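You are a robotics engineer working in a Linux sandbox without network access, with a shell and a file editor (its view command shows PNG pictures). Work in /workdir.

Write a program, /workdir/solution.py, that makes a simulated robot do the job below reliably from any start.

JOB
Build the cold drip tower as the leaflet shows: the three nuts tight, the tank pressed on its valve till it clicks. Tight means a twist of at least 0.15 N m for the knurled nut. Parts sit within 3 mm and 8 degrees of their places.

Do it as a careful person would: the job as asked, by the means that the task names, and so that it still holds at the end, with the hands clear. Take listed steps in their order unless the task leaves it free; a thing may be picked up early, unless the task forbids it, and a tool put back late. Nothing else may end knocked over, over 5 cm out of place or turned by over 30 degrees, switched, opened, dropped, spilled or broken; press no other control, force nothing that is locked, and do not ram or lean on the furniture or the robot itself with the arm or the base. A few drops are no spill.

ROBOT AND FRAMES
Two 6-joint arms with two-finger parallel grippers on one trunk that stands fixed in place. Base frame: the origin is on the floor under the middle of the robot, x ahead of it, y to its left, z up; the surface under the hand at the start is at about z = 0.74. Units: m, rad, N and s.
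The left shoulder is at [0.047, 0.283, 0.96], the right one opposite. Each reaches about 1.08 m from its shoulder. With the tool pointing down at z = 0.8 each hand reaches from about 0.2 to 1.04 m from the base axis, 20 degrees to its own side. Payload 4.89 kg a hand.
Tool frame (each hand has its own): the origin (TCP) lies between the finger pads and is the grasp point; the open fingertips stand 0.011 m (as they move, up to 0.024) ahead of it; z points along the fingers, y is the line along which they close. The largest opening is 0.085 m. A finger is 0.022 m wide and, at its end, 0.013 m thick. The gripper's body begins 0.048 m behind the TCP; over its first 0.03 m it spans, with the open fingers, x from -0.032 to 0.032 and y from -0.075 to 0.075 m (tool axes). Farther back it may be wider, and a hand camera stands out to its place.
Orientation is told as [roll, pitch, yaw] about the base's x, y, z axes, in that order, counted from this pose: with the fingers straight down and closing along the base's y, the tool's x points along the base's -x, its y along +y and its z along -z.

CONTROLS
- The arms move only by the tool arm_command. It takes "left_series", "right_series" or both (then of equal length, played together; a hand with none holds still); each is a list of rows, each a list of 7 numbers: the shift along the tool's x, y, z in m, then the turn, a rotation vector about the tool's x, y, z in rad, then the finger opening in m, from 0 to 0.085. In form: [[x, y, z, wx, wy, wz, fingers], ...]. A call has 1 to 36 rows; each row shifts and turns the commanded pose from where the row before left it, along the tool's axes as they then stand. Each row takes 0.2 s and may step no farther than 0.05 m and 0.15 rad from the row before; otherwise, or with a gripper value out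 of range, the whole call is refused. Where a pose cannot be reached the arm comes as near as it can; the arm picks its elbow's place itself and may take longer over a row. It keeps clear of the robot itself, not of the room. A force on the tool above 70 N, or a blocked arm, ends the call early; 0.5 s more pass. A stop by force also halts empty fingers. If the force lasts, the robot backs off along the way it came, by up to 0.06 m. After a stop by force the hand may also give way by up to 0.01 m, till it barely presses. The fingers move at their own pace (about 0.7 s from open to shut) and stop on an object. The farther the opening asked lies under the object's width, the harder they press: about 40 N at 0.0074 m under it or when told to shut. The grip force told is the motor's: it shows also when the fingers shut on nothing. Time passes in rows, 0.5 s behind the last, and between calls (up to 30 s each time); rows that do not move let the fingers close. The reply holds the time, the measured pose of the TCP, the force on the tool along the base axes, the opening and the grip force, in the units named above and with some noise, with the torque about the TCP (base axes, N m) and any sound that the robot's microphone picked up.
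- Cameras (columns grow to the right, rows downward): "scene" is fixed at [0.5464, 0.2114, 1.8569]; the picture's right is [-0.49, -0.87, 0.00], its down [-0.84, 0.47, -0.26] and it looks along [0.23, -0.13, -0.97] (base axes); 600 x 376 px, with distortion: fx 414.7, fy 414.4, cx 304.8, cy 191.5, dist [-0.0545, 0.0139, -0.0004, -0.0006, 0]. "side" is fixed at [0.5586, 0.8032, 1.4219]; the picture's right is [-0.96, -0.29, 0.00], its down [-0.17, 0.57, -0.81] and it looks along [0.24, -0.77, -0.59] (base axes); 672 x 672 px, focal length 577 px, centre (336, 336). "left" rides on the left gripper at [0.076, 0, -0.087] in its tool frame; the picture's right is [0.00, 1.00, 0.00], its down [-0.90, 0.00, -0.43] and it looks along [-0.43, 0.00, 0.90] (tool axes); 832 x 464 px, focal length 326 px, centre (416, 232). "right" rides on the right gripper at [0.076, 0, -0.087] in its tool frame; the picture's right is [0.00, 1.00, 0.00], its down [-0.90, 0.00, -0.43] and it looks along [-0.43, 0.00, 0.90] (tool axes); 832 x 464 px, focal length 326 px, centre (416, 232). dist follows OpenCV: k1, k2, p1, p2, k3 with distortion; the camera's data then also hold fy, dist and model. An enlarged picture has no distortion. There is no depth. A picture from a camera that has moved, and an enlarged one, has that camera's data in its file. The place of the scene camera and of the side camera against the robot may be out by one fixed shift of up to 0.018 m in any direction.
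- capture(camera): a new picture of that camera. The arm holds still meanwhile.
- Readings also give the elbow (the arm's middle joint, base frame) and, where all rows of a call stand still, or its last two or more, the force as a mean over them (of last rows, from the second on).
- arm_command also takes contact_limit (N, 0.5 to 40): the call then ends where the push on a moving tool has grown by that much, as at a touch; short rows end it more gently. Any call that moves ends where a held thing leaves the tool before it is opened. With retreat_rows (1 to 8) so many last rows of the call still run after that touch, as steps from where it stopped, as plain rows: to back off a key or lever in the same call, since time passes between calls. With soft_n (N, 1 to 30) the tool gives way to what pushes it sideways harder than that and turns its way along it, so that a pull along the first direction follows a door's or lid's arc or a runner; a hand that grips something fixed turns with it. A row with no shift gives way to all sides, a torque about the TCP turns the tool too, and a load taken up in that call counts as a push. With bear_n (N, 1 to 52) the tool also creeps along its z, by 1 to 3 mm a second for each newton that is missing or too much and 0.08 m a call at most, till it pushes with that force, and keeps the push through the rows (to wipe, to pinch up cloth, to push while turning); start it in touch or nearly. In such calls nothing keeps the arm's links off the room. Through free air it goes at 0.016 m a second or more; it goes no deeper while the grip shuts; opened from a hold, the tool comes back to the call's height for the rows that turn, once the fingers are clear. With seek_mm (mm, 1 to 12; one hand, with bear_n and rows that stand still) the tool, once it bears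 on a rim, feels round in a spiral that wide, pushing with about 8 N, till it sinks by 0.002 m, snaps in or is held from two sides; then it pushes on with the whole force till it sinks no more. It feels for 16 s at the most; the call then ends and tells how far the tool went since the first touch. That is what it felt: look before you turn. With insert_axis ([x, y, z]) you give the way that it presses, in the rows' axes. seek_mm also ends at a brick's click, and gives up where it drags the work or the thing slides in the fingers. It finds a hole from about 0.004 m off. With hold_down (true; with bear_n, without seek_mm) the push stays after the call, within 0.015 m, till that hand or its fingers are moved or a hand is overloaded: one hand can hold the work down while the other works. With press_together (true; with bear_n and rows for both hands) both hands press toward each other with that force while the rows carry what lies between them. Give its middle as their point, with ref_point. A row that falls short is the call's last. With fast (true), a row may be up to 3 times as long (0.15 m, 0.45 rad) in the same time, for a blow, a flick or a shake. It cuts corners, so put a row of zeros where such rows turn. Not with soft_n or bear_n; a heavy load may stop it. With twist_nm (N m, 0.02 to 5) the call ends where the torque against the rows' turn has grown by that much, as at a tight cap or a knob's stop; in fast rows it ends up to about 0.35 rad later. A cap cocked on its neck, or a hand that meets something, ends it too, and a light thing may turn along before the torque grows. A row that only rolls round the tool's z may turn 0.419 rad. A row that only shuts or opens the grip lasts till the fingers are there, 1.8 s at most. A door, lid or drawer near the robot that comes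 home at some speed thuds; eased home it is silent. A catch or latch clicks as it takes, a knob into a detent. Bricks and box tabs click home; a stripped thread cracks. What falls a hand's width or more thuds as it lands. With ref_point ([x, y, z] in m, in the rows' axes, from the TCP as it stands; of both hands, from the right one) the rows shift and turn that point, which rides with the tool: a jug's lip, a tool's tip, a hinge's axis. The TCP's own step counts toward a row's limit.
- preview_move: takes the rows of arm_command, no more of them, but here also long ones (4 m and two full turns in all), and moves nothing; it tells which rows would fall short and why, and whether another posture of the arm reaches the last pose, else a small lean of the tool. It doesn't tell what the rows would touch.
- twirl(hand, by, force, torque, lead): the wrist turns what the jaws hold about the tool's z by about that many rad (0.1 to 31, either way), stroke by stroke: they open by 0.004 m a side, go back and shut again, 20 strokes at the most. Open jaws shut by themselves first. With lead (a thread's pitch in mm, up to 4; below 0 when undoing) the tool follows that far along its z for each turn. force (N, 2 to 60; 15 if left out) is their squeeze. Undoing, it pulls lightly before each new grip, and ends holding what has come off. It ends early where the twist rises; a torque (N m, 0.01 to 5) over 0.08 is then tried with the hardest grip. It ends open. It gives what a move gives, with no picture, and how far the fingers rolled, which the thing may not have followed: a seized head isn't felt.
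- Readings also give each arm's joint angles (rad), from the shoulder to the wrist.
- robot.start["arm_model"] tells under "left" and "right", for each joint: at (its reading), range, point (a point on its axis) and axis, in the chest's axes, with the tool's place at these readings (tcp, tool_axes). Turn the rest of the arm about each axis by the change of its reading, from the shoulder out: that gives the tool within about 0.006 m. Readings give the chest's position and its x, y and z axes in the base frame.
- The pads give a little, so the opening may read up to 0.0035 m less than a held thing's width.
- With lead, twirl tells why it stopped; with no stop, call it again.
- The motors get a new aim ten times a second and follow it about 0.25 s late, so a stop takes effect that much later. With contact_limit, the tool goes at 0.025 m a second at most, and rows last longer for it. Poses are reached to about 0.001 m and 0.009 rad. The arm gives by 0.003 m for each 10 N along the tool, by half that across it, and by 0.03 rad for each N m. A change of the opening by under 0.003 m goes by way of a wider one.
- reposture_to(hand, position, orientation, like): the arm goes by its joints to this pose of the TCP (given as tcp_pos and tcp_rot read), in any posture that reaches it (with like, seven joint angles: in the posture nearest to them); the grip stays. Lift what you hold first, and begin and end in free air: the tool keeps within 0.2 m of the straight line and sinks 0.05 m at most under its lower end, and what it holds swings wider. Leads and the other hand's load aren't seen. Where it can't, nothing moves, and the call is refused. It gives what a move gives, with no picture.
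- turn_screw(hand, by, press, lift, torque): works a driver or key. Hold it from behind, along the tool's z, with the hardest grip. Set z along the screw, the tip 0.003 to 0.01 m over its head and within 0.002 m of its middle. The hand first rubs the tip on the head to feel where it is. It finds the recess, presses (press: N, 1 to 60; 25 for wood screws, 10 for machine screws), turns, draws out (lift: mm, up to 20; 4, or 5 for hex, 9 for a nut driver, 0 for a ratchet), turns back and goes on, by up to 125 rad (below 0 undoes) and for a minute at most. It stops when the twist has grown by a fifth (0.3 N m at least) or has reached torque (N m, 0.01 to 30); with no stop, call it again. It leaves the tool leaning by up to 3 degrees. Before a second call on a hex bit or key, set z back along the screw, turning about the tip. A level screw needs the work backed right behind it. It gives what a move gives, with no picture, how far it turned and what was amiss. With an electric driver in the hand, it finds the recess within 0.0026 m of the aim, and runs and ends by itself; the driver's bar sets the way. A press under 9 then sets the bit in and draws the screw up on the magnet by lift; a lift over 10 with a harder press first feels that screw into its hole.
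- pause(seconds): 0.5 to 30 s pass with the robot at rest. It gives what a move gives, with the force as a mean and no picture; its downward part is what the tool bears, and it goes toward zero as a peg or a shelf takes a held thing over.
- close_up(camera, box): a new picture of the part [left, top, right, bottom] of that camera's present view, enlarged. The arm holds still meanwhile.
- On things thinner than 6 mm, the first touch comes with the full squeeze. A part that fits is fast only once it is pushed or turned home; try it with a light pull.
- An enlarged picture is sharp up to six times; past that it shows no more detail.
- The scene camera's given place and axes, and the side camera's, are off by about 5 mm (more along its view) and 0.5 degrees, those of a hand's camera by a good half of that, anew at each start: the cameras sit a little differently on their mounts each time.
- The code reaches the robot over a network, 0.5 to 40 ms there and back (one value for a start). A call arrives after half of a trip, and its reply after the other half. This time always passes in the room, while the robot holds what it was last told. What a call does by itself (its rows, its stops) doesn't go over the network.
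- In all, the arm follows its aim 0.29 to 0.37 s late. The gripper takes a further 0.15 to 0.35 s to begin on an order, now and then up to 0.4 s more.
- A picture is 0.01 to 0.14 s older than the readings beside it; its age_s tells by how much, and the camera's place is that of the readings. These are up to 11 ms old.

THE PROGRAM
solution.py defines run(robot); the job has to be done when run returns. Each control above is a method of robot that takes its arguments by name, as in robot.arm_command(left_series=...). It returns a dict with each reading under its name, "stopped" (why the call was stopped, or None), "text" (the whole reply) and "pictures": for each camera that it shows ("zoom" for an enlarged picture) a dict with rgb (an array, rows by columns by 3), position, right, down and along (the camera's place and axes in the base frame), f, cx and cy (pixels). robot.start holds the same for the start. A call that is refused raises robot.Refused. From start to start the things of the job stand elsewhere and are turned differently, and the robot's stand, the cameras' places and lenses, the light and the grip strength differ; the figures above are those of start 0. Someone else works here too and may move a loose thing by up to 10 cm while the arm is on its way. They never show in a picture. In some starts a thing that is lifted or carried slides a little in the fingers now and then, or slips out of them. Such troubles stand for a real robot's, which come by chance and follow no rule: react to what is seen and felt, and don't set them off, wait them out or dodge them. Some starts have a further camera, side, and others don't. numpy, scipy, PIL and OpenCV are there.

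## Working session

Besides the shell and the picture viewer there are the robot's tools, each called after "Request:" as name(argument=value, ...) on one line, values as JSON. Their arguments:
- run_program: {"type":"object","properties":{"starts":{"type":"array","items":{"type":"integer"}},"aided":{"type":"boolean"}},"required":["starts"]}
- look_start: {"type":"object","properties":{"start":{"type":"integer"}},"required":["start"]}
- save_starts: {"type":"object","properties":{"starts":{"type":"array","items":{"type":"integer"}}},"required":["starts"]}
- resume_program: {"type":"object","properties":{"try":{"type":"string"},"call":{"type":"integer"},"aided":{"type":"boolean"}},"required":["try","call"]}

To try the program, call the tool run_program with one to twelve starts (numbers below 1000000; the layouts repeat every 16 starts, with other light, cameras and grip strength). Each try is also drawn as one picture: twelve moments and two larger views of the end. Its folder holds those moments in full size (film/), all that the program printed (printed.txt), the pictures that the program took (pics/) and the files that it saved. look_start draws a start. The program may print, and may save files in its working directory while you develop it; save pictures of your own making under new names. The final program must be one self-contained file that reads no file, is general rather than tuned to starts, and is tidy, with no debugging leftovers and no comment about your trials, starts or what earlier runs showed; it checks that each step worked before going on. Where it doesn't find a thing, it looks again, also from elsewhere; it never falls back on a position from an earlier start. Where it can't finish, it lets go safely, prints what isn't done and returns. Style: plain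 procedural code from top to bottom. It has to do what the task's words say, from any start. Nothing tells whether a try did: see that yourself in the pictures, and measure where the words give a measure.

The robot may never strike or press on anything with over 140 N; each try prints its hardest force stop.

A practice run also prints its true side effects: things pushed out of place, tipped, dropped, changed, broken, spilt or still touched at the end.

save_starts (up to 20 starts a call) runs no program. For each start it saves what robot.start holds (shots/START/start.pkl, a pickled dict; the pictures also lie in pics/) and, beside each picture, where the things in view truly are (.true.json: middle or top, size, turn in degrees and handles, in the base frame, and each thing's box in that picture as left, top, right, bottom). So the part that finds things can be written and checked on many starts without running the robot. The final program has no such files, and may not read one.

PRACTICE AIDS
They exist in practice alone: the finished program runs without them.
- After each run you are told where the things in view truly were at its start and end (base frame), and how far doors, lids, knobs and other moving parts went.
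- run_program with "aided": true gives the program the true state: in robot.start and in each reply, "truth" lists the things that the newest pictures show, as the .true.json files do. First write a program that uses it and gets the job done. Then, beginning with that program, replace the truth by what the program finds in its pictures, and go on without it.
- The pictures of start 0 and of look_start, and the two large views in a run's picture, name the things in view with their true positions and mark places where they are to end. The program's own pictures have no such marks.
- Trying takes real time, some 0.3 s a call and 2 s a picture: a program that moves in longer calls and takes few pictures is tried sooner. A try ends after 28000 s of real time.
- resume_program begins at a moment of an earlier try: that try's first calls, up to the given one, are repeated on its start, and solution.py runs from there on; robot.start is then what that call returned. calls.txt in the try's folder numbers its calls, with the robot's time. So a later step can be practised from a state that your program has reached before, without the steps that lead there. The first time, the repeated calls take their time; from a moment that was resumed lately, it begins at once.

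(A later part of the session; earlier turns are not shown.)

```bash
cd /workdir; cat dev/p3_arm.py dev/p4_look.py dev/p5_grasp.py
```

```text
# ---------------------------------------------------------------- reach and clearance

FINGERS_DOWN = np.diag([-1.0, 1.0, -1.0])
CAMERA = np.array([0.0767, 0, -0.0863]), Rotation.from_matrix([[0, -0.9027, -0.4304], [1, 0, 0], [0, -0.4304, 0.9027]]).as_matrix()
OPEN = 0.085
UPPER_ARM, FOREARM, LONGEST = 0.425, 0.392, 0.803


def fingertip(gap):
    """How far the fingertips stand ahead of the TCP at this opening."""
    return np.sqrt(0.05715 ** 2 - (gap / 2 - 0.0059) ** 2) - 0.033


def hand_balls(gap):
    """Balls (x, y, z, radius) in the tool frame that fill the gripper and its camera."""
    y, z = gap / 2 / MM, fingertip(gap) / MM
    half = [(x, y + 3.5, z - back, 4) for x in (-8, 0, 8) for back in (3, 10, 18, 26, 34)]
    half += [(x, y + 8.5, z - back, 5) for x in (-5, 5) for back in (12, 22, 32)]
    half += [(0, y + 8, z - 47, 14), (0, y + 24, z - 50, 12), (0, y / 2 + 10, z / 2 - 62, 18), (0, 12, -65, 19), (0, 28, -88, 21)]
    half += [(x, 68, -back, 9) for x in (-7, 7) for back in (41, 55, 70, 85)]
    body = [(82, 0, -98, 23), (50, 0, -117, 13), (-44, 0, -101, 27)] + [(0, 0, -back, 41) for back in (128, 165, 205, 242, 268)]
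    return np.array(half + [(x, -y, z, r) for x, y, z, r in half] + body) * MM


def shape_balls(shape):
    """Small balls spread over a shape."""
    points = []
    for prism in shape:
        kind, x, y, half_x, _, _, z0, z1 = prism
        if kind != HOLE:
            rim = outline(prism)[0]
            rim = rim[::len(rim) // int(np.clip(half_x / 0.003, 4, 22))]
            rim = np.vstack([rim, (rim[::2] + [x, y]) / 2, [[x, y]]]) if half_x > 0.03 else rim
            points += [np.column_stack([rim, np.full(len(rim), z)]) for z in np.linspace(z0, z1, 2 + int((z1 - z0) / 0.03))]
    points = np.vstack(points)
    return np.column_stack([points, np.zeros(len(points))])


def arm_axes(hand, tips, ways):
    """For TCP places and tool directions: the shoulder, the wrist, the normal of the arm's plane, and the wrist's middle link."""
    shoulder = np.array([0.06, 0.42 * SIDE[hand], 0.96])
    wrist = tips - 0.242 * ways
    out = wrist - shoulder
    bearing = np.arctan2(out[:, 1], out[:, 0]) + SIDE[hand] * np.arcsin(np.minimum(0.134 / np.hypot(out[:, 0], out[:, 1]), 1))
    across = np.column_stack([-np.sin(bearing), np.cos(bearing), np.zeros(len(out))])
    return shoulder, wrist, across, unit(np.cross(ways, across))


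def postures_of(hand, poses):
    """Poses as rows of place, tool direction and roll of the last joint; such rows can be blended."""
    tips, frames = np.array([p for p, _ in poses]), np.array([r for _, r in poses])
    link = arm_axes(hand, tips, frames[:, :, 2])[3]
    roll = np.arctan2((link * frames[:, :, 1]).sum(1), -(link * frames[:, :, 0]).sum(1))
    return np.column_stack([tips, frames[:, :, 2], roll])


def frames_of(hand, postures):
    ways, roll = unit(postures[:, 3:6]), postures[:, 6:]
    link = arm_axes(hand, postures[:, :3], ways)[3]
    x = -np.cos(roll) * link - np.sin(roll) * np.cross(ways, link)
    return np.stack([x, np.cross(ways, x), ways], 2)


def body_balls(hand, postures, balls):
    """Centres and radii of the balls of hand and arm in each posture, and how far within reach each posture is."""
    frames = frames_of(hand, postures)
    shoulder, wrist, across, link = arm_axes(hand, postures[:, :3], frames[:, :, 2])
    outward, bend = across * SIDE[hand], wrist - 0.1 * link
    end = bend + 0.134 * outward
    length = np.linalg.norm(end - shoulder, axis=1, keepdims=True)
    cosine = np.clip((UPPER_ARM ** 2 + length ** 2 - FOREARM ** 2) / (2 * UPPER_ARM * length), -1, 1)
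    elbow = shoulder + UPPER_ARM * (cosine * (end - shoulder) + np.sqrt(1 - cosine ** 2) * np.cross(end - shoulder, across)) / length
    arm = [wrist - 0.05 * link, bend, bend - 0.025 * link, bend + 0.05 * outward, bend + 0.1 * outward, end + 0.025 * outward]
    arm += [end + (elbow - end) * k / 7 for k in range(8)] + [elbow - 0.138 * outward]
    centres = np.concatenate([postures[:, None, :3] + balls[:, :3] @ frames.transpose(0, 2, 1), np.stack(arm, 1)], 1)
    radii = np.concatenate([balls[:, 3], [0.045, 0.047, 0.053, 0.056, 0.06, 0.06] + [0.07] * 9])
    spare = np.min([LONGEST - length[:, 0], length[:, 0] - 0.3, 0.2 * (2.9 - np.abs(postures[:, 6])),
                    0.2 * (0.9 - np.abs((frames[:, :, 2] * across).sum(1)))], 0)
    return centres, radii, spare


def room_distance(job, points, skip=(), floor=True):
    """The distance from points to the table, the wall, the leaflet and all known things but those to skip."""
    x, y, z = np.moveaxis(points, -1, 0)
    distance = np.minimum(np.maximum(z - TABLE if floor else 1, 0.57 - x), 1.24 - x)
    distance = np.minimum(distance, np.maximum(0.85 * (1.03 - x) + 0.52 * (z - TABLE), 0.05 - y))
    for thing in job.things:
        if thing.pose is not None and not thing.hand and all(thing is not other for other in skip):
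            local = placed(inverse(thing.pose), points)
            near = prism_distance(bounds(thing.shape), local) < np.minimum(distance, 0.14)
            if near.any():
                own = np.min([prism_distance(prism, local[near]) for prism in thing.shape if prism[0] != HOLE], 0)
                distance[near] = np.minimum(distance[near], own)
    return distance


def loaded_balls(job, hand):
    """The balls of a hand as it is now, with what it holds."""
    balls = [hand_balls(max(job.reply[hand + '_finger_gap'], job.gap[hand]))]
    for thing in job.things:
        if thing.hand == hand:
            load = shape_balls(thing.shape)
            balls.append(np.column_stack([placed(thing.grasp, load[:, :3]), load[:, 3]]))
    return np.vstack(balls)


def arm_now(job, hand):
    centres, radii, _ = body_balls(hand, postures_of(hand, [job.aim[hand]]), loaded_balls(job, hand))
    return centres[0], radii


def clearance(job, hand, postures, balls, skip=(), other=None):
    """For each posture: the room left round hand and arm, and the reach to spare. other holds the other arm's balls."""
    centres, radii, spare = body_balls(hand, postures, balls)
    room = np.full(len(postures), -1.0)
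    good = spare > -0.01
    if good.any():
        room[good] = (room_distance(job, centres[good], skip) - radii).min(1)
    if good.any() and other is not None:
        mine, theirs = radii > 0.008, other[1] > 0.008
        apart = cdist(centres[good][:, mine].reshape(-1, 3), other[0][theirs]) - other[1][theirs]
        room[good] = np.minimum(room[good], (apart.min(1).reshape(good.sum(), -1) - radii[mine]).min(1) - 0.03)
    return room, spare


def blend(corners, stride=0.02):
    """Postures at even steps along the straight pieces between corner postures."""
    pieces = [corners[:1]]
    for a, b in zip(corners, corners[1:]):
        pieces.append(np.linspace(a, b, 2 + int(travel_length(b - a) / stride))[1:])
    return np.vstack(pieces)


def travel_length(step):
    return np.maximum(np.linalg.norm(step[..., :3], axis=-1), 0.4 * np.linalg.norm(step[..., 3:], axis=-1))


def find_path(job, hand, goal):
    """The corner postures of a short way to the goal that stays within reach and well clear of everything, or None."""
    random = np.random.default_rng(0)
    ends, balls, other = postures_of(hand, [job.aim[hand], goal]), loaded_balls(job, hand), arm_now(job, OTHER[hand])
    end_room, end_spare = clearance(job, hand, ends, balls, other=other)
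    if end_room[1] < -MM:
        return None
    for margin, size in ((0.035, 0.1), (0.03, 0.2), (0.02, 0.3), (0.012, 0.35)):
        paths = np.tile(ends[[0, 0, 1, 1]], (120, 1, 1))
        vias = paths[1:, 1:3]
        vias += (vias[:, ::-1] - vias) * random.random((119, 2, 1)) ** 3 * 0.5
        vias[..., :3] += size * random.random((119, 2, 1)) * random.uniform([-1.2, -0.5, -0.1], [0.1, 0.5, 1], (119, 2, 3))
        vias[..., 3] += 2 * size * random.random((119, 2)) ** 2
        vias[..., 3:6] = unit(vias[..., 3:6])
        for corners in paths[np.argsort(travel_length(np.diff(paths, axis=1)).sum(1))]:
            postures = blend(corners)
            away = np.linalg.norm(postures[:, None, :3] - ends[:, :3], axis=2)
            needed = np.minimum(margin, (end_room - MM + 0.25 * np.maximum(away - 0.02, 0)).min(1))
            if (body_balls(hand, postures, balls[:1])[2] >= min(0, end_spare.min() - MM)).all():
                if (clearance(job, hand, postures, balls, other=other)[0] >= needed).all():
                    return corners
    return None


# ---------------------------------------------------------------- moving the arms

def tool_pose(job, hand):
    """The measured pose of a TCP."""
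    return np.array(job.reply[hand + '_tcp_pos']), Rotation.from_euler('xyz', job.reply[hand + '_tcp_rot']).as_matrix() @ FINGERS_DOWN


def take_reply(job, hand, reply, resync=False):
    """Keeps the readings; after a call that didn't run as given, the commanded pose is the measured one."""
    job.reply = reply
    now = tool_pose(job, hand)
    astray = np.linalg.norm(now[0] - job.aim[hand][0]) > 0.008 or np.linalg.norm(turn_of(now[1].T @ job.aim[hand][1])) > 0.03
    if resync or astray or reply['stopped'] or 'short by' in reply['text']:
        job.aim[hand] = now
    for thing in job.things:
        if thing.hand == hand:
            thing.pose = chain(now, thing.grasp)


def follow(job, hand, poses, rest=0, **options):
    """Runs through the poses, one a row, and then rests for some rows. Returns why it was stopped, or None."""
    poses = list(poses) + [poses[-1]] * rest
    for first in range(0, len(poses), 36):
        rows = []
        for pose in poses[first:first + 36]:
            shift, rotation = chain(inverse(job.aim[hand]), pose)
            rows.append([float(v) for v in (*shift, *turn_of(rotation), job.gap[hand])])
            job.aim[hand] = pose
        take_reply(job, hand, job.robot.arm_command(**{hand + '_series': rows}, **options))
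        if job.reply['stopped'] or job.aim[hand] is not pose:
            return job.reply['stopped'] or 'the arm fell short'
    return None


def straight(job, hand, goal, stride=0.02, **options):
    """Moves the TCP to a pose on a straight line."""
    start = job.aim[hand]
    shift, spin = goal[0] - start[0], turn_of(start[1].T @ goal[1])
    count = 1 + int(max(np.linalg.norm(shift) / stride, np.linalg.norm(spin) / min(10 * stride, 0.14)))
    return follow(job, hand, [(start[0] + shift * k, start[1] @ turn(spin * k)) for k in np.arange(1, count + 1) / count], **options)


def travel(job, hand, goal, rest=2):
    """Moves the TCP to a pose round all that is in the way. Tells whether it got there."""
    corners = find_path(job, hand, goal)
    if corners is None:
        return False
    postures = blend(corners, 0.03 if any(thing.hand == hand for thing in job.things) else 0.045)
    poses = list(zip(postures[:, :3], frames_of(hand, postures)))
    rows = []
    for a, b in zip(poses, poses[1:]):
        spin = turn_of(a[1].T @ b[1])
        count = 1 + int(np.linalg.norm(spin) / 0.145)
        rows += [(a[0] + (b[0] - a[0]) * k, a[1] @ turn(spin * k)) for k in np.arange(1, count + 1) / count]
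    return follow(job, hand, rows, rest) is None


def settle(job, hand, goal, point=np.zeros(3)):
    """Corrects the arm's small errors till the tool is turned as the goal has it, with a point of its frame in place."""
    for _ in range(5):
        now = tool_pose(job, hand)
        error, spin = placed(goal, point) - placed(now, point), turn_of(goal[1] @ now[1].T)
        if np.linalg.norm(error * [1, 1, 0.4]) < 0.35 * MM and np.linalg.norm(spin) < 0.005:
            return
        frame = turn(0.75 * spin) @ job.aim[hand][1]
        straight(job, hand, (placed(job.aim[hand], point) + 0.75 * error - frame @ point, frame), rest=1)


def grip(job, hand, gap):
    """Sets the opening and returns what it then reads."""
    job.gap[hand] = float(np.clip(gap, 0, OPEN))
    follow(job, hand, [job.aim[hand]])
    return job.reply[hand + '_finger_gap']


# ---------------------------------------------------------------- taking pictures

WIDTH, HEIGHT, FOCAL = 832, 464, 326.4


def hand_shape(gap):
    """The gripper as prisms in the tool frame, to tell what it hides."""
    y, z = gap / 2 / MM, fingertip(gap) / MM
    shape = [slab(19, 40, 1, -90, -47), disc(39, -290, -90)]
    for side in (1, -1):
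        shape += [slab(12, 7.5, 1, z - 38, z + 1, (0, side * (y + 6.3))), slab(19, 17, 1, z - 62, z - 38, (0, side * (y + 14))),
                  slab(19, y / 2 + 3, 1, -70, z - 52, (0, side * (y / 2 + 10))), slab(15, 9, 1, -90, -31, (0, side * 68))]
    return shape


def picture_of(job, hand, reply):
    """The picture in a reply, with the pose of its camera and of both grippers."""
    data = reply['pictures'].get('zoom') or reply['pictures'][hand]
    frame = Rotation.from_matrix(np.column_stack([data['right'], data['down'], data['along']])).as_matrix()
    return {'camera': on_mount((np.array(data['position']), frame), job.mount[hand]), 'f': data['f'], 'cx': data['cx'], 'cy': data['cy'],
            'hand': hand, 'tool': tool_pose(job, hand), 'image': cv2.GaussianBlur(data['rgb'].astype(np.float32), (0, 0), 0.7),
            'hands': [(hand_shape(job.reply[name + '_finger_gap']), tool_pose(job, name)) for name in SIDE]}


def capture(job, hand):
    return picture_of(job, hand, job.robot.capture(camera=hand))


def look(job, hand, points, border=0.008):
    """An enlarged picture from a hand's camera that takes in these points and a border round them."""
    local = placed(inverse(chain(tool_pose(job, hand), CAMERA)), points)
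    size = np.array([WIDTH, HEIGHT])
    pixels = np.clip(local[:, :2] / np.maximum(local[:, 2:], 0.02) * FOCAL + size / 2, 0, size)
    box = size * np.clip(((np.ptp(pixels, axis=0) + 2 * border * FOCAL / max(local[:, 2].mean(), 0.05)) / size).max(), 1 / 6, 1)
    corner = np.clip((pixels.min(0) + pixels.max(0) - box) / 2, 0, size - box)
    return picture_of(job, hand, job.robot.close_up(camera=hand, box=[int(v) for v in (*corner, *(corner + box))]))


def points_of(thing, pose=None):
    return placed(pose or thing.pose, shape_balls(thing.shape)[:, :3])


def viewpoints(point, elevations, distances):
    """Tool poses whose camera sees the point from all round."""
    poses = []
    for heading in np.radians(np.arange(-150, 151, 12)):
        for elevation in np.radians(elevations):
            sight = np.array([np.cos(heading) * np.cos(elevation), np.sin(heading) * np.cos(elevation), -np.sin(elevation)])
            for aside in (0.3, 0.6):
                frame = tool_frame(heading, np.pi / 2 - elevation - aside)
                poses += [(point - sight * distance - frame @ CAMERA[0], frame) for distance in distances]
    return poses


def watch(job, hand, point, elevations, distances, wish, skip=(), other=None):
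    """Brings a hand's camera to where it sees the point freely. wish rates the directions from which it may look."""
    other = other or arm_now(job, OTHER[hand])
    poses = [job.aim[hand]] + viewpoints(point, elevations, distances)
    postures = postures_of(hand, poses)
    room, spare = clearance(job, hand, postures, hand_balls(OPEN), other=other)
    cameras = [chain(pose, CAMERA) for pose in poses]
    back = np.array([camera[0] for camera in cameras]) - point
    ray = point + unit(back)[:, None] * np.linspace(0.025, 0.25, 16)[:, None]
    free = np.minimum(room_distance(job, ray, skip).min(1),
                      (cdist(ray.reshape(-1, 3), other[0]) - other[1]).min(1).reshape(len(ray), -1).min(1))
    cost = 2 * np.clip(1 - free / 0.012, 0, 2) - wish(unit(back)) + np.linalg.norm(back, axis=1) + 0.3 * np.clip(1 - room / 0.05, 0, 1)
    cost += 0.5 * travel_length(postures - postures[0]) + 0.25 * (np.arange(len(poses)) > 0)
    cost[(room < 0.022) | (spare < 0.005)] = np.inf
    local = placed(inverse(cameras[0]), point)
    elevation = np.degrees(np.arcsin(unit(back[0])[2]))
    if (np.abs(local[:2]) > np.array([0.4, 0.38]) * local[2]).any() or not min(elevations) - 6 < elevation < max(elevations) + 8 \
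            or not 0.8 * min(distances) < local[2] < 1.15 * max(distances):
        cost[0] = np.inf
    job.gap[hand] = OPEN
    for k in np.argsort(cost)[:3]:
        if np.isfinite(cost[k]) and (k == 0 or travel(job, hand, poses[k])):
            return True
    return False


# ---------------------------------------------------------------- choosing how to hold a part

# the width between the fingers (for a deck: where the inner finger bears), the height of the pads' lowest corner,
# and the tilts of the tool that suit the part
TILTS = (0, 15, 30, 45, 57)
GRIPS = {
    'base': (70.5, 20.8, (0, 12, 25, 40)),
    'carafe': (57.5, 48, TILTS),
    'dark leg': (10, 101, TILTS),
    'dark deck': (20.9, 1, TILTS),
    'cup': (46, 46, TILTS),
    'sieve': (12, 46, TILTS),
    'plate': (14, 10, TILTS),
    'pale leg': (20, 58, TILTS),
    'pale deck': (6.8, 5.5, (45,)),
    'nut': (24, 6, TILTS),
    'valve': (32, 21.5, TILTS),
    'tank': (58, 48, TILTS),
    'lid': (14, 10.5, TILTS),
}
DECK_EDGES = (73.1, 69, 38.9, 69)


def tool_frame(heading, tilt):
    return turn(UP * heading) @ turn([0, -tilt, 0]) @ FINGERS_DOWN


def grasp_option(at, heading, tilt, low, width, slack, shift=0.0):
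    """A way to hold a part: the tool's pose in the part's frame, the width held, and the opening to come down with."""
    frame = tool_frame(heading, tilt)
    middle = np.array([at[0], at[1], low + 0.011 * (np.cos(tilt) + abs(np.sin(tilt)))])
    return SimpleNamespace(pose=(middle - (fingertip(width) - 0.011) * frame[:, 2] + shift, frame),
                           tilt=tilt, width=width, opening=min(width + 2 * slack, OPEN))


def grasp_options(thing):
    """Round parts are held across their middle; a deck is held between its middle hole and an edge."""
    width, low, tilts = GRIPS[thing.name]
    tilts, options = np.radians(sorted(set(tilts) | {-tilt for tilt in tilts})), []
    for tilt in tilts:
        if 'deck' in thing.name:
            slack, shift = (2, 0.5) if thing.name == 'pale deck' else (5, 0)
            for quarter, edge in enumerate(DECK_EDGES):
                way = turn(UP * quarter * np.pi / 2)[:, 1] * MM
                options += [grasp_option(way * (edge + width) / 2, quarter * np.pi / 2 + flip, tilt, low * MM,
                                         (edge - width) * MM, slack * MM, way * shift) for flip in (0, np.pi)]
        else:
            count = 4 if thing.name == 'dark leg' else 24
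            options += [grasp_option((0, 0), heading, tilt, low * MM, width * MM, (5 if thing.name == 'base' else 9) * MM)
                        for heading in np.arange(count) * 2 * np.pi / count]
    return options


def hover_height(thing):
    """How far over its grasp the open hand is well clear of the part."""
    return max(bounds(thing.shape)[7] - GRIPS[thing.name][1] * MM + 0.02, 0.045)


def pose_costs(job, hand, poses, opening, rise, skip, least=1.5 * MM):
    """How awkward each tool pose is, together with the way straight up from it; infinite where it can't be done."""
    postures = postures_of(hand, [shifted(pose, UP * rise * k) for pose in poses for k in (0, 0.5, 1)])
    centres, radii, spare = body_balls(hand, postures, hand_balls(opening))
    spare = spare.reshape(-1, 3).min(1)
    costs, good = np.full(len(poses), np.inf), spare > 0.002
    if good.any():
        room = (room_distance(job, centres[np.repeat(good, 3)], skip) - radii).reshape(good.sum(), 3, -1)
        crowding = (np.clip(1 - room / 0.025, 0, 1) ** 2).max(1) @ np.where(radii > 0.008, 1.0, 0.03)
        cost = crowding + np.clip(1 - spare[good] / 0.035, 0, 1) + 0.1 * np.abs(postures[::3, 6][good])
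        costs[good] = np.where((room - np.where(radii > 0.008, 4 * MM, 0)).min((1, 2)) > least, cost, np.inf)
    return costs


def best_placing(job, hand, thing, grasp, width, place):
    """The cost and the pose of the best of a part's turns at its place, when held with this tool pose."""
    poses = [chain(place.pose, upright(0, 0, 0, 2 * np.pi * k / place.turns)) for k in range(place.turns)]
    tools = [chain(pose, grasp) for pose in poses]
    costs = pose_costs(job, hand, tools, min(width + 0.008, OPEN), max(place.depth + 0.012, 0.03), [thing] + place.supports * (thing.name == 'sieve'), -0.5 * MM)
    costs[[lean_of((None, -frame)) > place.tilt + 0.1 for _, frame in tools]] = np.inf
    return costs.min(), poses[costs.argmin()]


def choose_grasp(job, thing, place=None):
    """The hand and the grasp that suit both the part where it is and its place, or None."""
    options, best = grasp_options(thing), (np.inf, None)
    skip = [] if thing.name == 'base' else [thing]
    for hand in SIDE:
        costs = np.full(len(options), np.inf)
        for opening in {option.opening for option in options}:
            same = [k for k, option in enumerate(options) if option.opening == opening]
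            poses = [chain(thing.pose, options[k].pose) for k in same]
            costs[same] = pose_costs(job, hand, poses, opening, hover_height(thing), skip, -0.5 * MM)
        costs += [abs(option.tilt) + 0.1 * (option.tilt < 0) for option in options]
        tried = set()
        for k in np.argsort(costs):
            if costs[k] >= best[0] or (place and place.turns == 24 and options[k].tilt in tried):
                continue
            tried.add(options[k].tilt)
            total = costs[k] + (best_placing(job, hand, thing, options[k].pose, options[k].width, place)[0] if place else 0)
            if total < best[0]:
                best = total, (hand, options[k])
    return best[1]
```

```bash
cd /workdir; cat dev/p7_handle.py dev/p8_steps.py dev/x1.py
```

```text
# ---------------------------------------------------------------- places, and measuring a part against its place

def place_on(supports, height, depth, force, turns=24, at=(0, 0), tilt=1.0):
    """A place on one part or on three legs: its height over them and the length of the joint in mm, and the push allowed."""
    return SimpleNamespace(supports=supports, seat=np.array([*at, height]) * MM, depth=depth * MM, force=force, turns=turns, tilt=tilt)


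def place_at(pose, turns):
    """A place on the table or on a tray."""
    return SimpleNamespace(supports=[], pose=pose, depth=0.0, force=6, turns=turns, tilt=1.0)


def seat_of(place):
    """The pose that a part has in its place, as the supports now stand."""
    points = np.array([placed(support.pose, place.seat) for support in place.supports])
    if len(points) == 3:
        posts = np.column_stack([POSTS, np.zeros(3)]) * MM
        own, seen = posts - posts.mean(0), points - points.mean(0)
        yaw = np.arctan2(np.cross(own, seen)[:, 2].sum(), (own * seen).sum())
        return upright(*(points.mean(0) - turn(UP * yaw) @ posts.mean(0)), yaw)
    return upright(*points[0], yaw_of(place.supports[0].pose)) if len(points) else place.pose


def target_for(thing, place):
    """The part's pose in its place, in the fitting turn that is nearest to its present one."""
    seat = seat_of(place)
    off = wrap(yaw_of(thing.pose) - yaw_of(seat), 2 * np.pi / place.turns) if place.turns < 24 else 0
    return upright(*seat[0], yaw_of(thing.pose) - off)


def fit_held(job, pictures, thing):
    """Fits a part in the fingers, where it may have slid or swung round the line of the grip."""
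    centre, axes = tool_pose(job, thing.hand)
    spread = [2.5 * MM, 0.7 * MM, 3 * MM, 0.02, 0.08, 0.03]
    found = fit(pictures, thing.shape, thing.pose, spread, blockers_of(job, [thing]), axes, centre)
    for swing in (-0.25, 0.25, -0.5, 0.5, 0):
        if found.quality < SEEN:
            pose = chain((centre, axes @ turn([0, swing, 0])), thing.grasp)
            other = fit(pictures, thing.shape, pose, np.array(spread) * 1.5, blockers_of(job, [thing]), axes, centre)
            found = other if other.quality > found.quality else found
    return found


def measure(job, thing, place, hands):
    """Looks at a part and its supports from these hands and corrects their poses. Tells whether the part was seen."""
    tower = [other for other in job.things if other.built]
    anchors = [other for other in tower if other.name in ANGULAR[:3]][-1:] if place.supports else []
    parts = anchors + [support for support in place.supports if all(support is not anchor for anchor in anchors)]
    points = np.vstack([points_of(other) for other in [thing] + parts])
    pictures = [look(job, hand, points[points[:, 2] > thing.pose[0][2] - 0.06]) for hand in hands]
    own = fit_held(job, pictures, thing) if thing.hand else refit(job, pictures, thing, thing.pose, 1.5 * MM, 0.03, 0.02)
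    if own.quality < SEEN:
        return False
    thing.pose, pairs = own.pose, [(thing, own)]
    for other in parts:
        whole = any(other is anchor for anchor in anchors)
        found = refit(job, pictures, other, other.pose, (1.5 if whole else 0.7) * MM, 0.003, 0.02)
        if found.quality > SEEN:
            change = chain(found.pose, inverse(other.pose))
            for member in tower if whole else [other]:
                member.pose = chain(change, member.pose)
            pairs.append((other, found))
    spreads = [[MM, MM, MM, 0.02, 0.02, 0.02]] + [[MM, MM, MM, 0.003, 0.003, 0.02]] * (len(pairs) - 1)
    adjust([found for _, found in pairs], spreads, MOUNT_SPREAD / 8)
    for other, found in pairs:
        other.pose = found.pose
    if thing.hand:
        thing.grasp = chain(inverse(tool_pose(job, thing.hand)), thing.pose)
    return True


def look_again(job, thing):
    """Searches the table for a part that isn't where it was."""
    job.searches += 1
    if job.searches > 6:
        raise RuntimeError('too many parts went astray')
    pictures = []
    for ahead in (0, -0.05, 0.05):
        pictures += take_round(job, ahead)
        found = find(job, pictures, thing)
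        if found.quality > SURE:
            thing.pose = found.pose
            return
    raise RuntimeError(f'the {thing.name} is nowhere to be seen')


# ---------------------------------------------------------------- picking up and putting in

def holds(job, thing):
    """Tells whether the part is still between the fingers; if it isn't, it counts as loose again."""
    if thing.hand and job.reply[thing.hand + '_finger_gap'] < thing.width - 0.007:
        thing.hand = None
    return thing.hand is not None


def pick_up(job, thing, hand, option):
    """Looks at a part from close by and takes it with the chosen grasp. Tells whether it has it."""
    stand_back(job, OTHER[hand])
    job.gap[hand], rise = option.opening, UP * hover_height(thing)
    if not travel(job, hand, shifted(chain(thing.pose, option.pose), rise)):
        stand_back(job, hand)
        return False
    pictures = [look(job, hand, points_of(thing), 0.012)]
    found = max((refit(job, pictures, thing, thing.pose, *spread) for spread in ((1.5 * MM, 0.005, 0.03), (4 * MM, 0.12, 0.1))),
                key=lambda one: one.quality - 0.04 * (lean_of(one.pose) > 0.01))
    if found.quality < SEEN:
        look_again(job, thing)
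        return False
    thing.pose = found.pose
    goal = chain(thing.pose, option.pose)
    straight(job, hand, shifted(goal, rise), rest=1)
    stopped = straight(job, hand, shifted(goal, 0.007 * UP), 0.005, rest=1, contact_limit=4)
    if not stopped:
        settle(job, hand, shifted(goal, 0.007 * UP))
        straight(job, hand, shifted(job.aim[hand], -0.007 * UP), 0.002, contact_limit=3)
    if tool_pose(job, hand)[0][2] < goal[0][2] + 0.003:
        gap = grip(job, hand, option.width - 0.011)
        if abs(gap + 0.002 - option.width) < 0.0045:
            thing.hand, thing.width, thing.grasp = hand, option.width, chain(inverse(tool_pose(job, hand)), thing.pose)
            thing.grasp[0][1] = inverse(option.pose)[0][1]
            straight(job, hand, shifted(job.aim[hand], 0.035 * UP), 0.005)
            return True
        grip(job, hand, option.opening)
    straight(job, hand, shifted(goal, rise), 0.008)
    return False


def let_go(job, thing):
    """Opens the fingers and lifts them clear."""
    hand, thing.hand = thing.hand, None
    grip(job, hand, thing.width + (0.005 if thing.name in ('sieve', 'pale deck') else 0.009))
    straight(job, hand, shifted(job.aim[hand], UP * hover_height(thing)), 0.008, rest=1)


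def bring_over(job, thing, place):
    """Carries a part to just over its place and measures it there. Returns the hands whose cameras see it, or None."""
    hand = thing.hand
    for _ in range(3):
        place.pose = seat_of(place)
        cost, pose = best_placing(job, hand, thing, inverse(thing.grasp), thing.width, place)
        goal = chain(pose, inverse(thing.grasp))
        stand_back(job, OTHER[hand])
        if cost == np.inf or not travel(job, hand, shifted(goal, UP * (place.depth + 0.014))) or not holds(job, thing):
            return None
        joint, hands = pose[0] + UP * (place.depth + 0.005), [hand]
        own = unit((chain(goal, CAMERA)[0] - joint) * [1, 1, 0])
        lifts = postures_of(hand, [shifted(goal, UP * z) for z in (0, place.depth + 0.03, hover_height(thing))])
        centres, radii, _ = body_balls(hand, lifts, hand_balls(thing.width + 0.009))
        if place.supports and watch(job, OTHER[hand], joint, (12, 22), (0.28, 0.34), lambda way: np.linalg.norm(np.cross(way, own), axis=1),
                                    other=(centres.reshape(-1, 3), np.tile(radii, 3))):
            hands.append(OTHER[hand])
        if measure(job, thing, place, hands) and lean_of(thing.pose) < 0.09:
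            return hands
    return None


def line_up(job, thing, place, aside=(0, 0, 0)):
    """Holds a part upright and straight over its place, close above the first touch."""
    goal = chain(shifted(target_for(thing, place), UP * (place.depth + 0.0025) + aside), inverse(thing.grasp))
    straight(job, thing.hand, shifted(goal, UP * max(job.aim[thing.hand][0][2] - goal[0][2], 0)), 0.005)
    straight(job, thing.hand, goal, 0.004, rest=1)
    settle(job, thing.hand, goal, thing.grasp[0])


def lower(job, thing, place):
    """Lowers a part till it bears. Returns how far over its place it stopped."""
    drop = thing.pose[0][2] - seat_of(place)[0][2] + 0.005
    straight(job, thing.hand, shifted(job.aim[thing.hand], -UP * drop), 0.0012, rest=1, contact_limit=place.force)
    return thing.pose[0][2] - seat_of(place)[0][2]


def put_in(job, thing, place, hands):
    """Sets a held part into its place; where it catches, it is lifted, measured anew and tried a little to one side."""
    for attempt in range(6):
        aside = turn(UP * 2.2 * attempt)[0] * 0.9 * MM * (attempt > 1)
        line_up(job, thing, place, aside)
        if not holds(job, thing):
            return False
        if place.supports and measure(job, thing, place, hands):
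            line_up(job, thing, place, aside)
        if lower(job, thing, place) < max(0.003, 0.4 * place.depth):
            return True
        straight(job, thing.hand, shifted(job.aim[thing.hand], UP * (seat_of(place)[0][2] + place.depth + 0.006 - thing.pose[0][2])), 0.003)
        measure(job, thing, place, hands)
    return False


# ---------------------------------------------------------------- making room

def spots_for(job, thing, yaw, floors):
    """The poses in which a part would stand wholly on one of these floors, each a map of room and a height."""
    rim = placed(upright(0, 0, 0, yaw), [(x, y, 0) for x, y in perimeter(max(thing.shape, key=lambda prism: prism[3]))[::4]])
    rim = np.vstack([rim, rim / 2, [[0, 0, 0]]])
    cells = np.argwhere((np.abs(GRID[::3, ::3, 1]) < 0.5) & (GRID[::3, ::3, 0] < 0.9)) * 3
    poses = []
    for room, height in floors:
        under = np.clip(cells[:, None] + np.round(rim[:, :2] / CELL).astype(int), 0, np.array(room.shape) - 1)
        poses += [upright(*GRID[i, j, :2], height, yaw) for i, j in cells[room[under[..., 0], under[..., 1]].min(1) > 0.007]]
    return poses


def gap_between(thing, pose, other):
    """About how far a part in this pose would be from another, seen from above."""
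    points = placed(inverse(pose), points_of(other))
    return prism_distance(max(thing.shape, key=lambda prism: prism[3])[:6] + (-1, 1), points).min()


def set_aside(job, thing):
    """Stands a part on a free spot that a hand reaches from straight above. Tells whether it did."""
    if not holds(job, thing) and choose_grasp(job, thing) is None:
        return False
    poses = spots_for(job, thing, yaw_of(thing.pose), [(job.table_room, TABLE), (job.tray_room, TABLE + 0.005)])
    spots, size = np.array([pose[0] for pose in poses]), max(prism[3] for prism in thing.shape)
    room = room_distance(job, spots + 0.021 * UP, [thing], floor=False) - size
    from_site = np.linalg.norm(spots - placed(job.site, [0, 0.015, 0]), axis=1) - size
    costs = 2 * np.clip(1 - room / 0.06, 0, 1) + 3 * np.clip(1 - from_site / 0.2, 0, 1) + 5 * np.abs(spots[:, 0] - 0.72)
    costs += np.linalg.norm(spots - thing.pose[0], axis=1)
    tried = []
    for k in np.argsort(costs):
        if room[k] > 0.012 and from_site[k] > 0.1 and len(tried) < 8 and all(np.linalg.norm(spots[k] - spot) > 0.04 for spot in tried):
            tried.append(spots[k])
            if move(job, thing, place_at(poses[k], 1 if 'deck' in thing.name else 24)):
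                return True
    return False


def awkward_parts(job, steps, site):
    """The parts that would be under the base or out of the hands' reach, if the tower were built on this site."""
    base, poses = job.things[0], [thing.pose for thing in job.things]
    awkward = [thing for thing, _ in steps if gap_between(base, site, thing) < 0.012]
    base.pose = site
    for thing in awkward:
        thing.pose = None
    for thing, place in steps:
        if thing.pose is not None and choose_grasp(job, thing) is None:
            awkward.append(thing)
        thing.pose = seat_of(place)
    for thing, pose in zip(job.things, poses):
        thing.pose = pose
    return awkward


def nut_reach(site):
    """The reach to spare for a hand that comes straight down on the farthest nut of a tower on this site."""
    over = [(placed(site, np.array([*POSTS[0], 290]) * MM), FINGERS_DOWN)]
    return max(body_balls(hand, postures_of(hand, over), np.zeros((1, 4)))[2][0] for hand in SIDE)


def choose_site(job, steps):
    """A pose for the base where both hands can work on the tower, and the parts that must make way for it."""
    base, options = job.things[0], []
    sites = [pose for pose in spots_for(job, base, -np.pi / 2, [(job.table_room, TABLE)])
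             if pose[0][0] > 0.675 and abs(pose[0][1]) < 0.25 and nut_reach(pose) > 0.012]
    costs = np.zeros(len(sites))
    for k, site in enumerate(sites):
        costs[k] = 4 * abs(site[0][0] - 0.735) + 3 * abs(site[0][1] - 0.04)
        for thing, _ in steps:
            away = thing.pose[0] - site[0]
            if abs(away[1]) < 0.2:
                gap = gap_between(base, site, thing)
                crowding = 1 if gap < 0.012 else 0.6 * max(1 - gap / 0.08, away[0] > 0 and abs(away[1]) < 0.09)
                costs[k] += crowding * (3 if thing.name == 'valve' or 'deck' in thing.name else 1)
    for k in np.argsort(costs):
        if len(options) < 3 and all(np.linalg.norm(sites[k][0] - site[0]) > 0.03 for site, _ in options):
            options.append((sites[k], awkward_parts(job, steps, sites[k])))
            if not options[-1][1]:
                break
    if not options:
        raise RuntimeError('there is no room for the tower')
    return min(options, key=lambda option: sum(3 if thing.name == 'valve' or 'deck' in thing.name else 1 for thing in option[1]))


# ---------------------------------------------------------------- the steps of the leaflet

def tighten(job, nut):
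    return True


def press_home(job, tank):
    return True


def move(job, thing, place):
    """Takes a part to a place and checks that it sits there. Tells whether it does."""
    for _ in range(5):
        if not holds(job, thing):
            place.pose = seat_of(place)
            choice = choose_grasp(job, thing, place)
            if choice is None:
                return False
            if not pick_up(job, thing, *choice):
                continue
        hands = bring_over(job, thing, place)
        if hands and put_in(job, thing, place, hands):
            fast = not place.supports or {'nut': tighten, 'tank': press_home}.get(thing.name, holds)(job, thing)
            let_go(job, thing)
            thing.pose = target_for(thing, place)
            if measure(job, thing, place, hands) and fast:
                if np.linalg.norm(thing.pose[0] - seat_of(place)[0]) < (0.003 if place.supports else 0.008) and lean_of(thing.pose) < 0.08:
                    return True
        elif holds(job, thing):
            return False
        else:
            look_again(job, thing)
    return False


def leaflet_steps(job):
    """Each part with its place, in the order of the leaflet."""
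    base, carafe, dark_deck, cup, sieve, plate, pale_deck, valve, tank, lid = (named(job, name)[0] for name in (
        'base', 'carafe', 'dark deck', 'cup', 'sieve', 'plate', 'pale deck', 'valve', 'tank', 'lid'))
    dark_legs, pale_legs = (sorted(named(job, name), key=lambda leg: -leg.pose[0][1]) for name in ('dark leg', 'pale leg'))
    steps = [(carafe, place_on([base], 20, 6.2, 6))]
    steps += [(leg, place_on([base], 20, 14, 12, 4, post)) for leg, post in zip(dark_legs, POSTS)]
    steps += [(dark_deck, place_on(dark_legs, 100, 24, 4, 1)), (cup, place_on([dark_deck], -14.3, 24.3, 5)),
              (sieve, place_on([cup], 5, 61, 3, tilt=0)), (plate, place_on([cup], 60.4, 5.6, 4))]
    steps += [(leg, place_on([under], 110, 14, 12, 4)) for leg, under in zip(pale_legs, dark_legs)]
    steps += [(pale_deck, place_on(pale_legs, 85, 22, 4, 1))]
    steps += [(nut, place_on([leg], 95, 12, 3, tilt=0)) for nut, leg in zip(named(job, 'nut'), pale_legs)]
    return steps + [(valve, place_on([pale_deck], -10.4, 20.4, 5)), (tank, place_on([valve], 31.8, 9.6, 5)),
                    (lid, place_on([tank], 70.7, 5.8, 4))]


def build(job):
    survey(job)
    base, steps = job.things[0], leaflet_steps(job)
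    job.site, awkward = choose_site(job, steps)
    for thing, place in [(base, place_at(job.site, 1))] + steps:
        awkward = [other for other in awkward if other is not thing and not set_aside(job, other)]
        for attempt in range(3):
            if move(job, thing, place):
                break
            if attempt == 2 or not set_aside(job, thing):
                raise RuntimeError(f'the {thing.name} does not go into its place')
        thing.built = True
        print(f'The {thing.name} is in place.')


def run(robot):
    names = [name for name in COLOURS for _ in range(3 if name in ('dark leg', 'pale leg', 'nut') else 1)]
    job = SimpleNamespace(robot=robot, reply=robot.start, searches=0,
                          gap={hand: OPEN for hand in SIDE}, mount={hand: np.zeros(6) for hand in SIDE},
                          things=[SimpleNamespace(name=name, shape=SHAPES[name], pose=None, hand=None, built=False) for name in names])
    job.aim = {hand: tool_pose(job, hand) for hand in SIDE}
    try:
        build(job)
    except (RuntimeError, robot.Refused) as trouble:
        print(f'Stopped: {trouble}. Not in place:', ', '.join(thing.name for thing in job.things if not thing.built))
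    for hand in SIDE:
        stand_back(job, hand)
def tighten(job,nut):
    h=nut.hand; o=OTHER[h]; z0=tool_pose(job,h)[0][2]
    log('    nut in hand',mm(nut.grasp[0]))
    for k in range(5):
        r=job.robot.twirl(hand=h,by=6.28 if k<1 else 30,lead=1.25,torque=0.2); take_reply(job,h,r,True); brief(job,h,'twirl dz %.1f'%((tool_pose(job,h)[0][2]-z0)*1000))
        look(job,o,points_of(nut),0.02)
        if r['stopped'] or 'twist' in r['text']: break
    return True
def press_home(job,tank):
    h=tank.hand
    for lim in (10,20,30,40):
        straight(job,h,shifted(job.aim[h],-UP*0.02),stride=0.001,contact_limit=lim); brief(job,h,'press %d'%lim)
        if 'heard' in job.reply['text']: break
    look(job,OTHER[h],points_of(tank),0.03)
    return True
```

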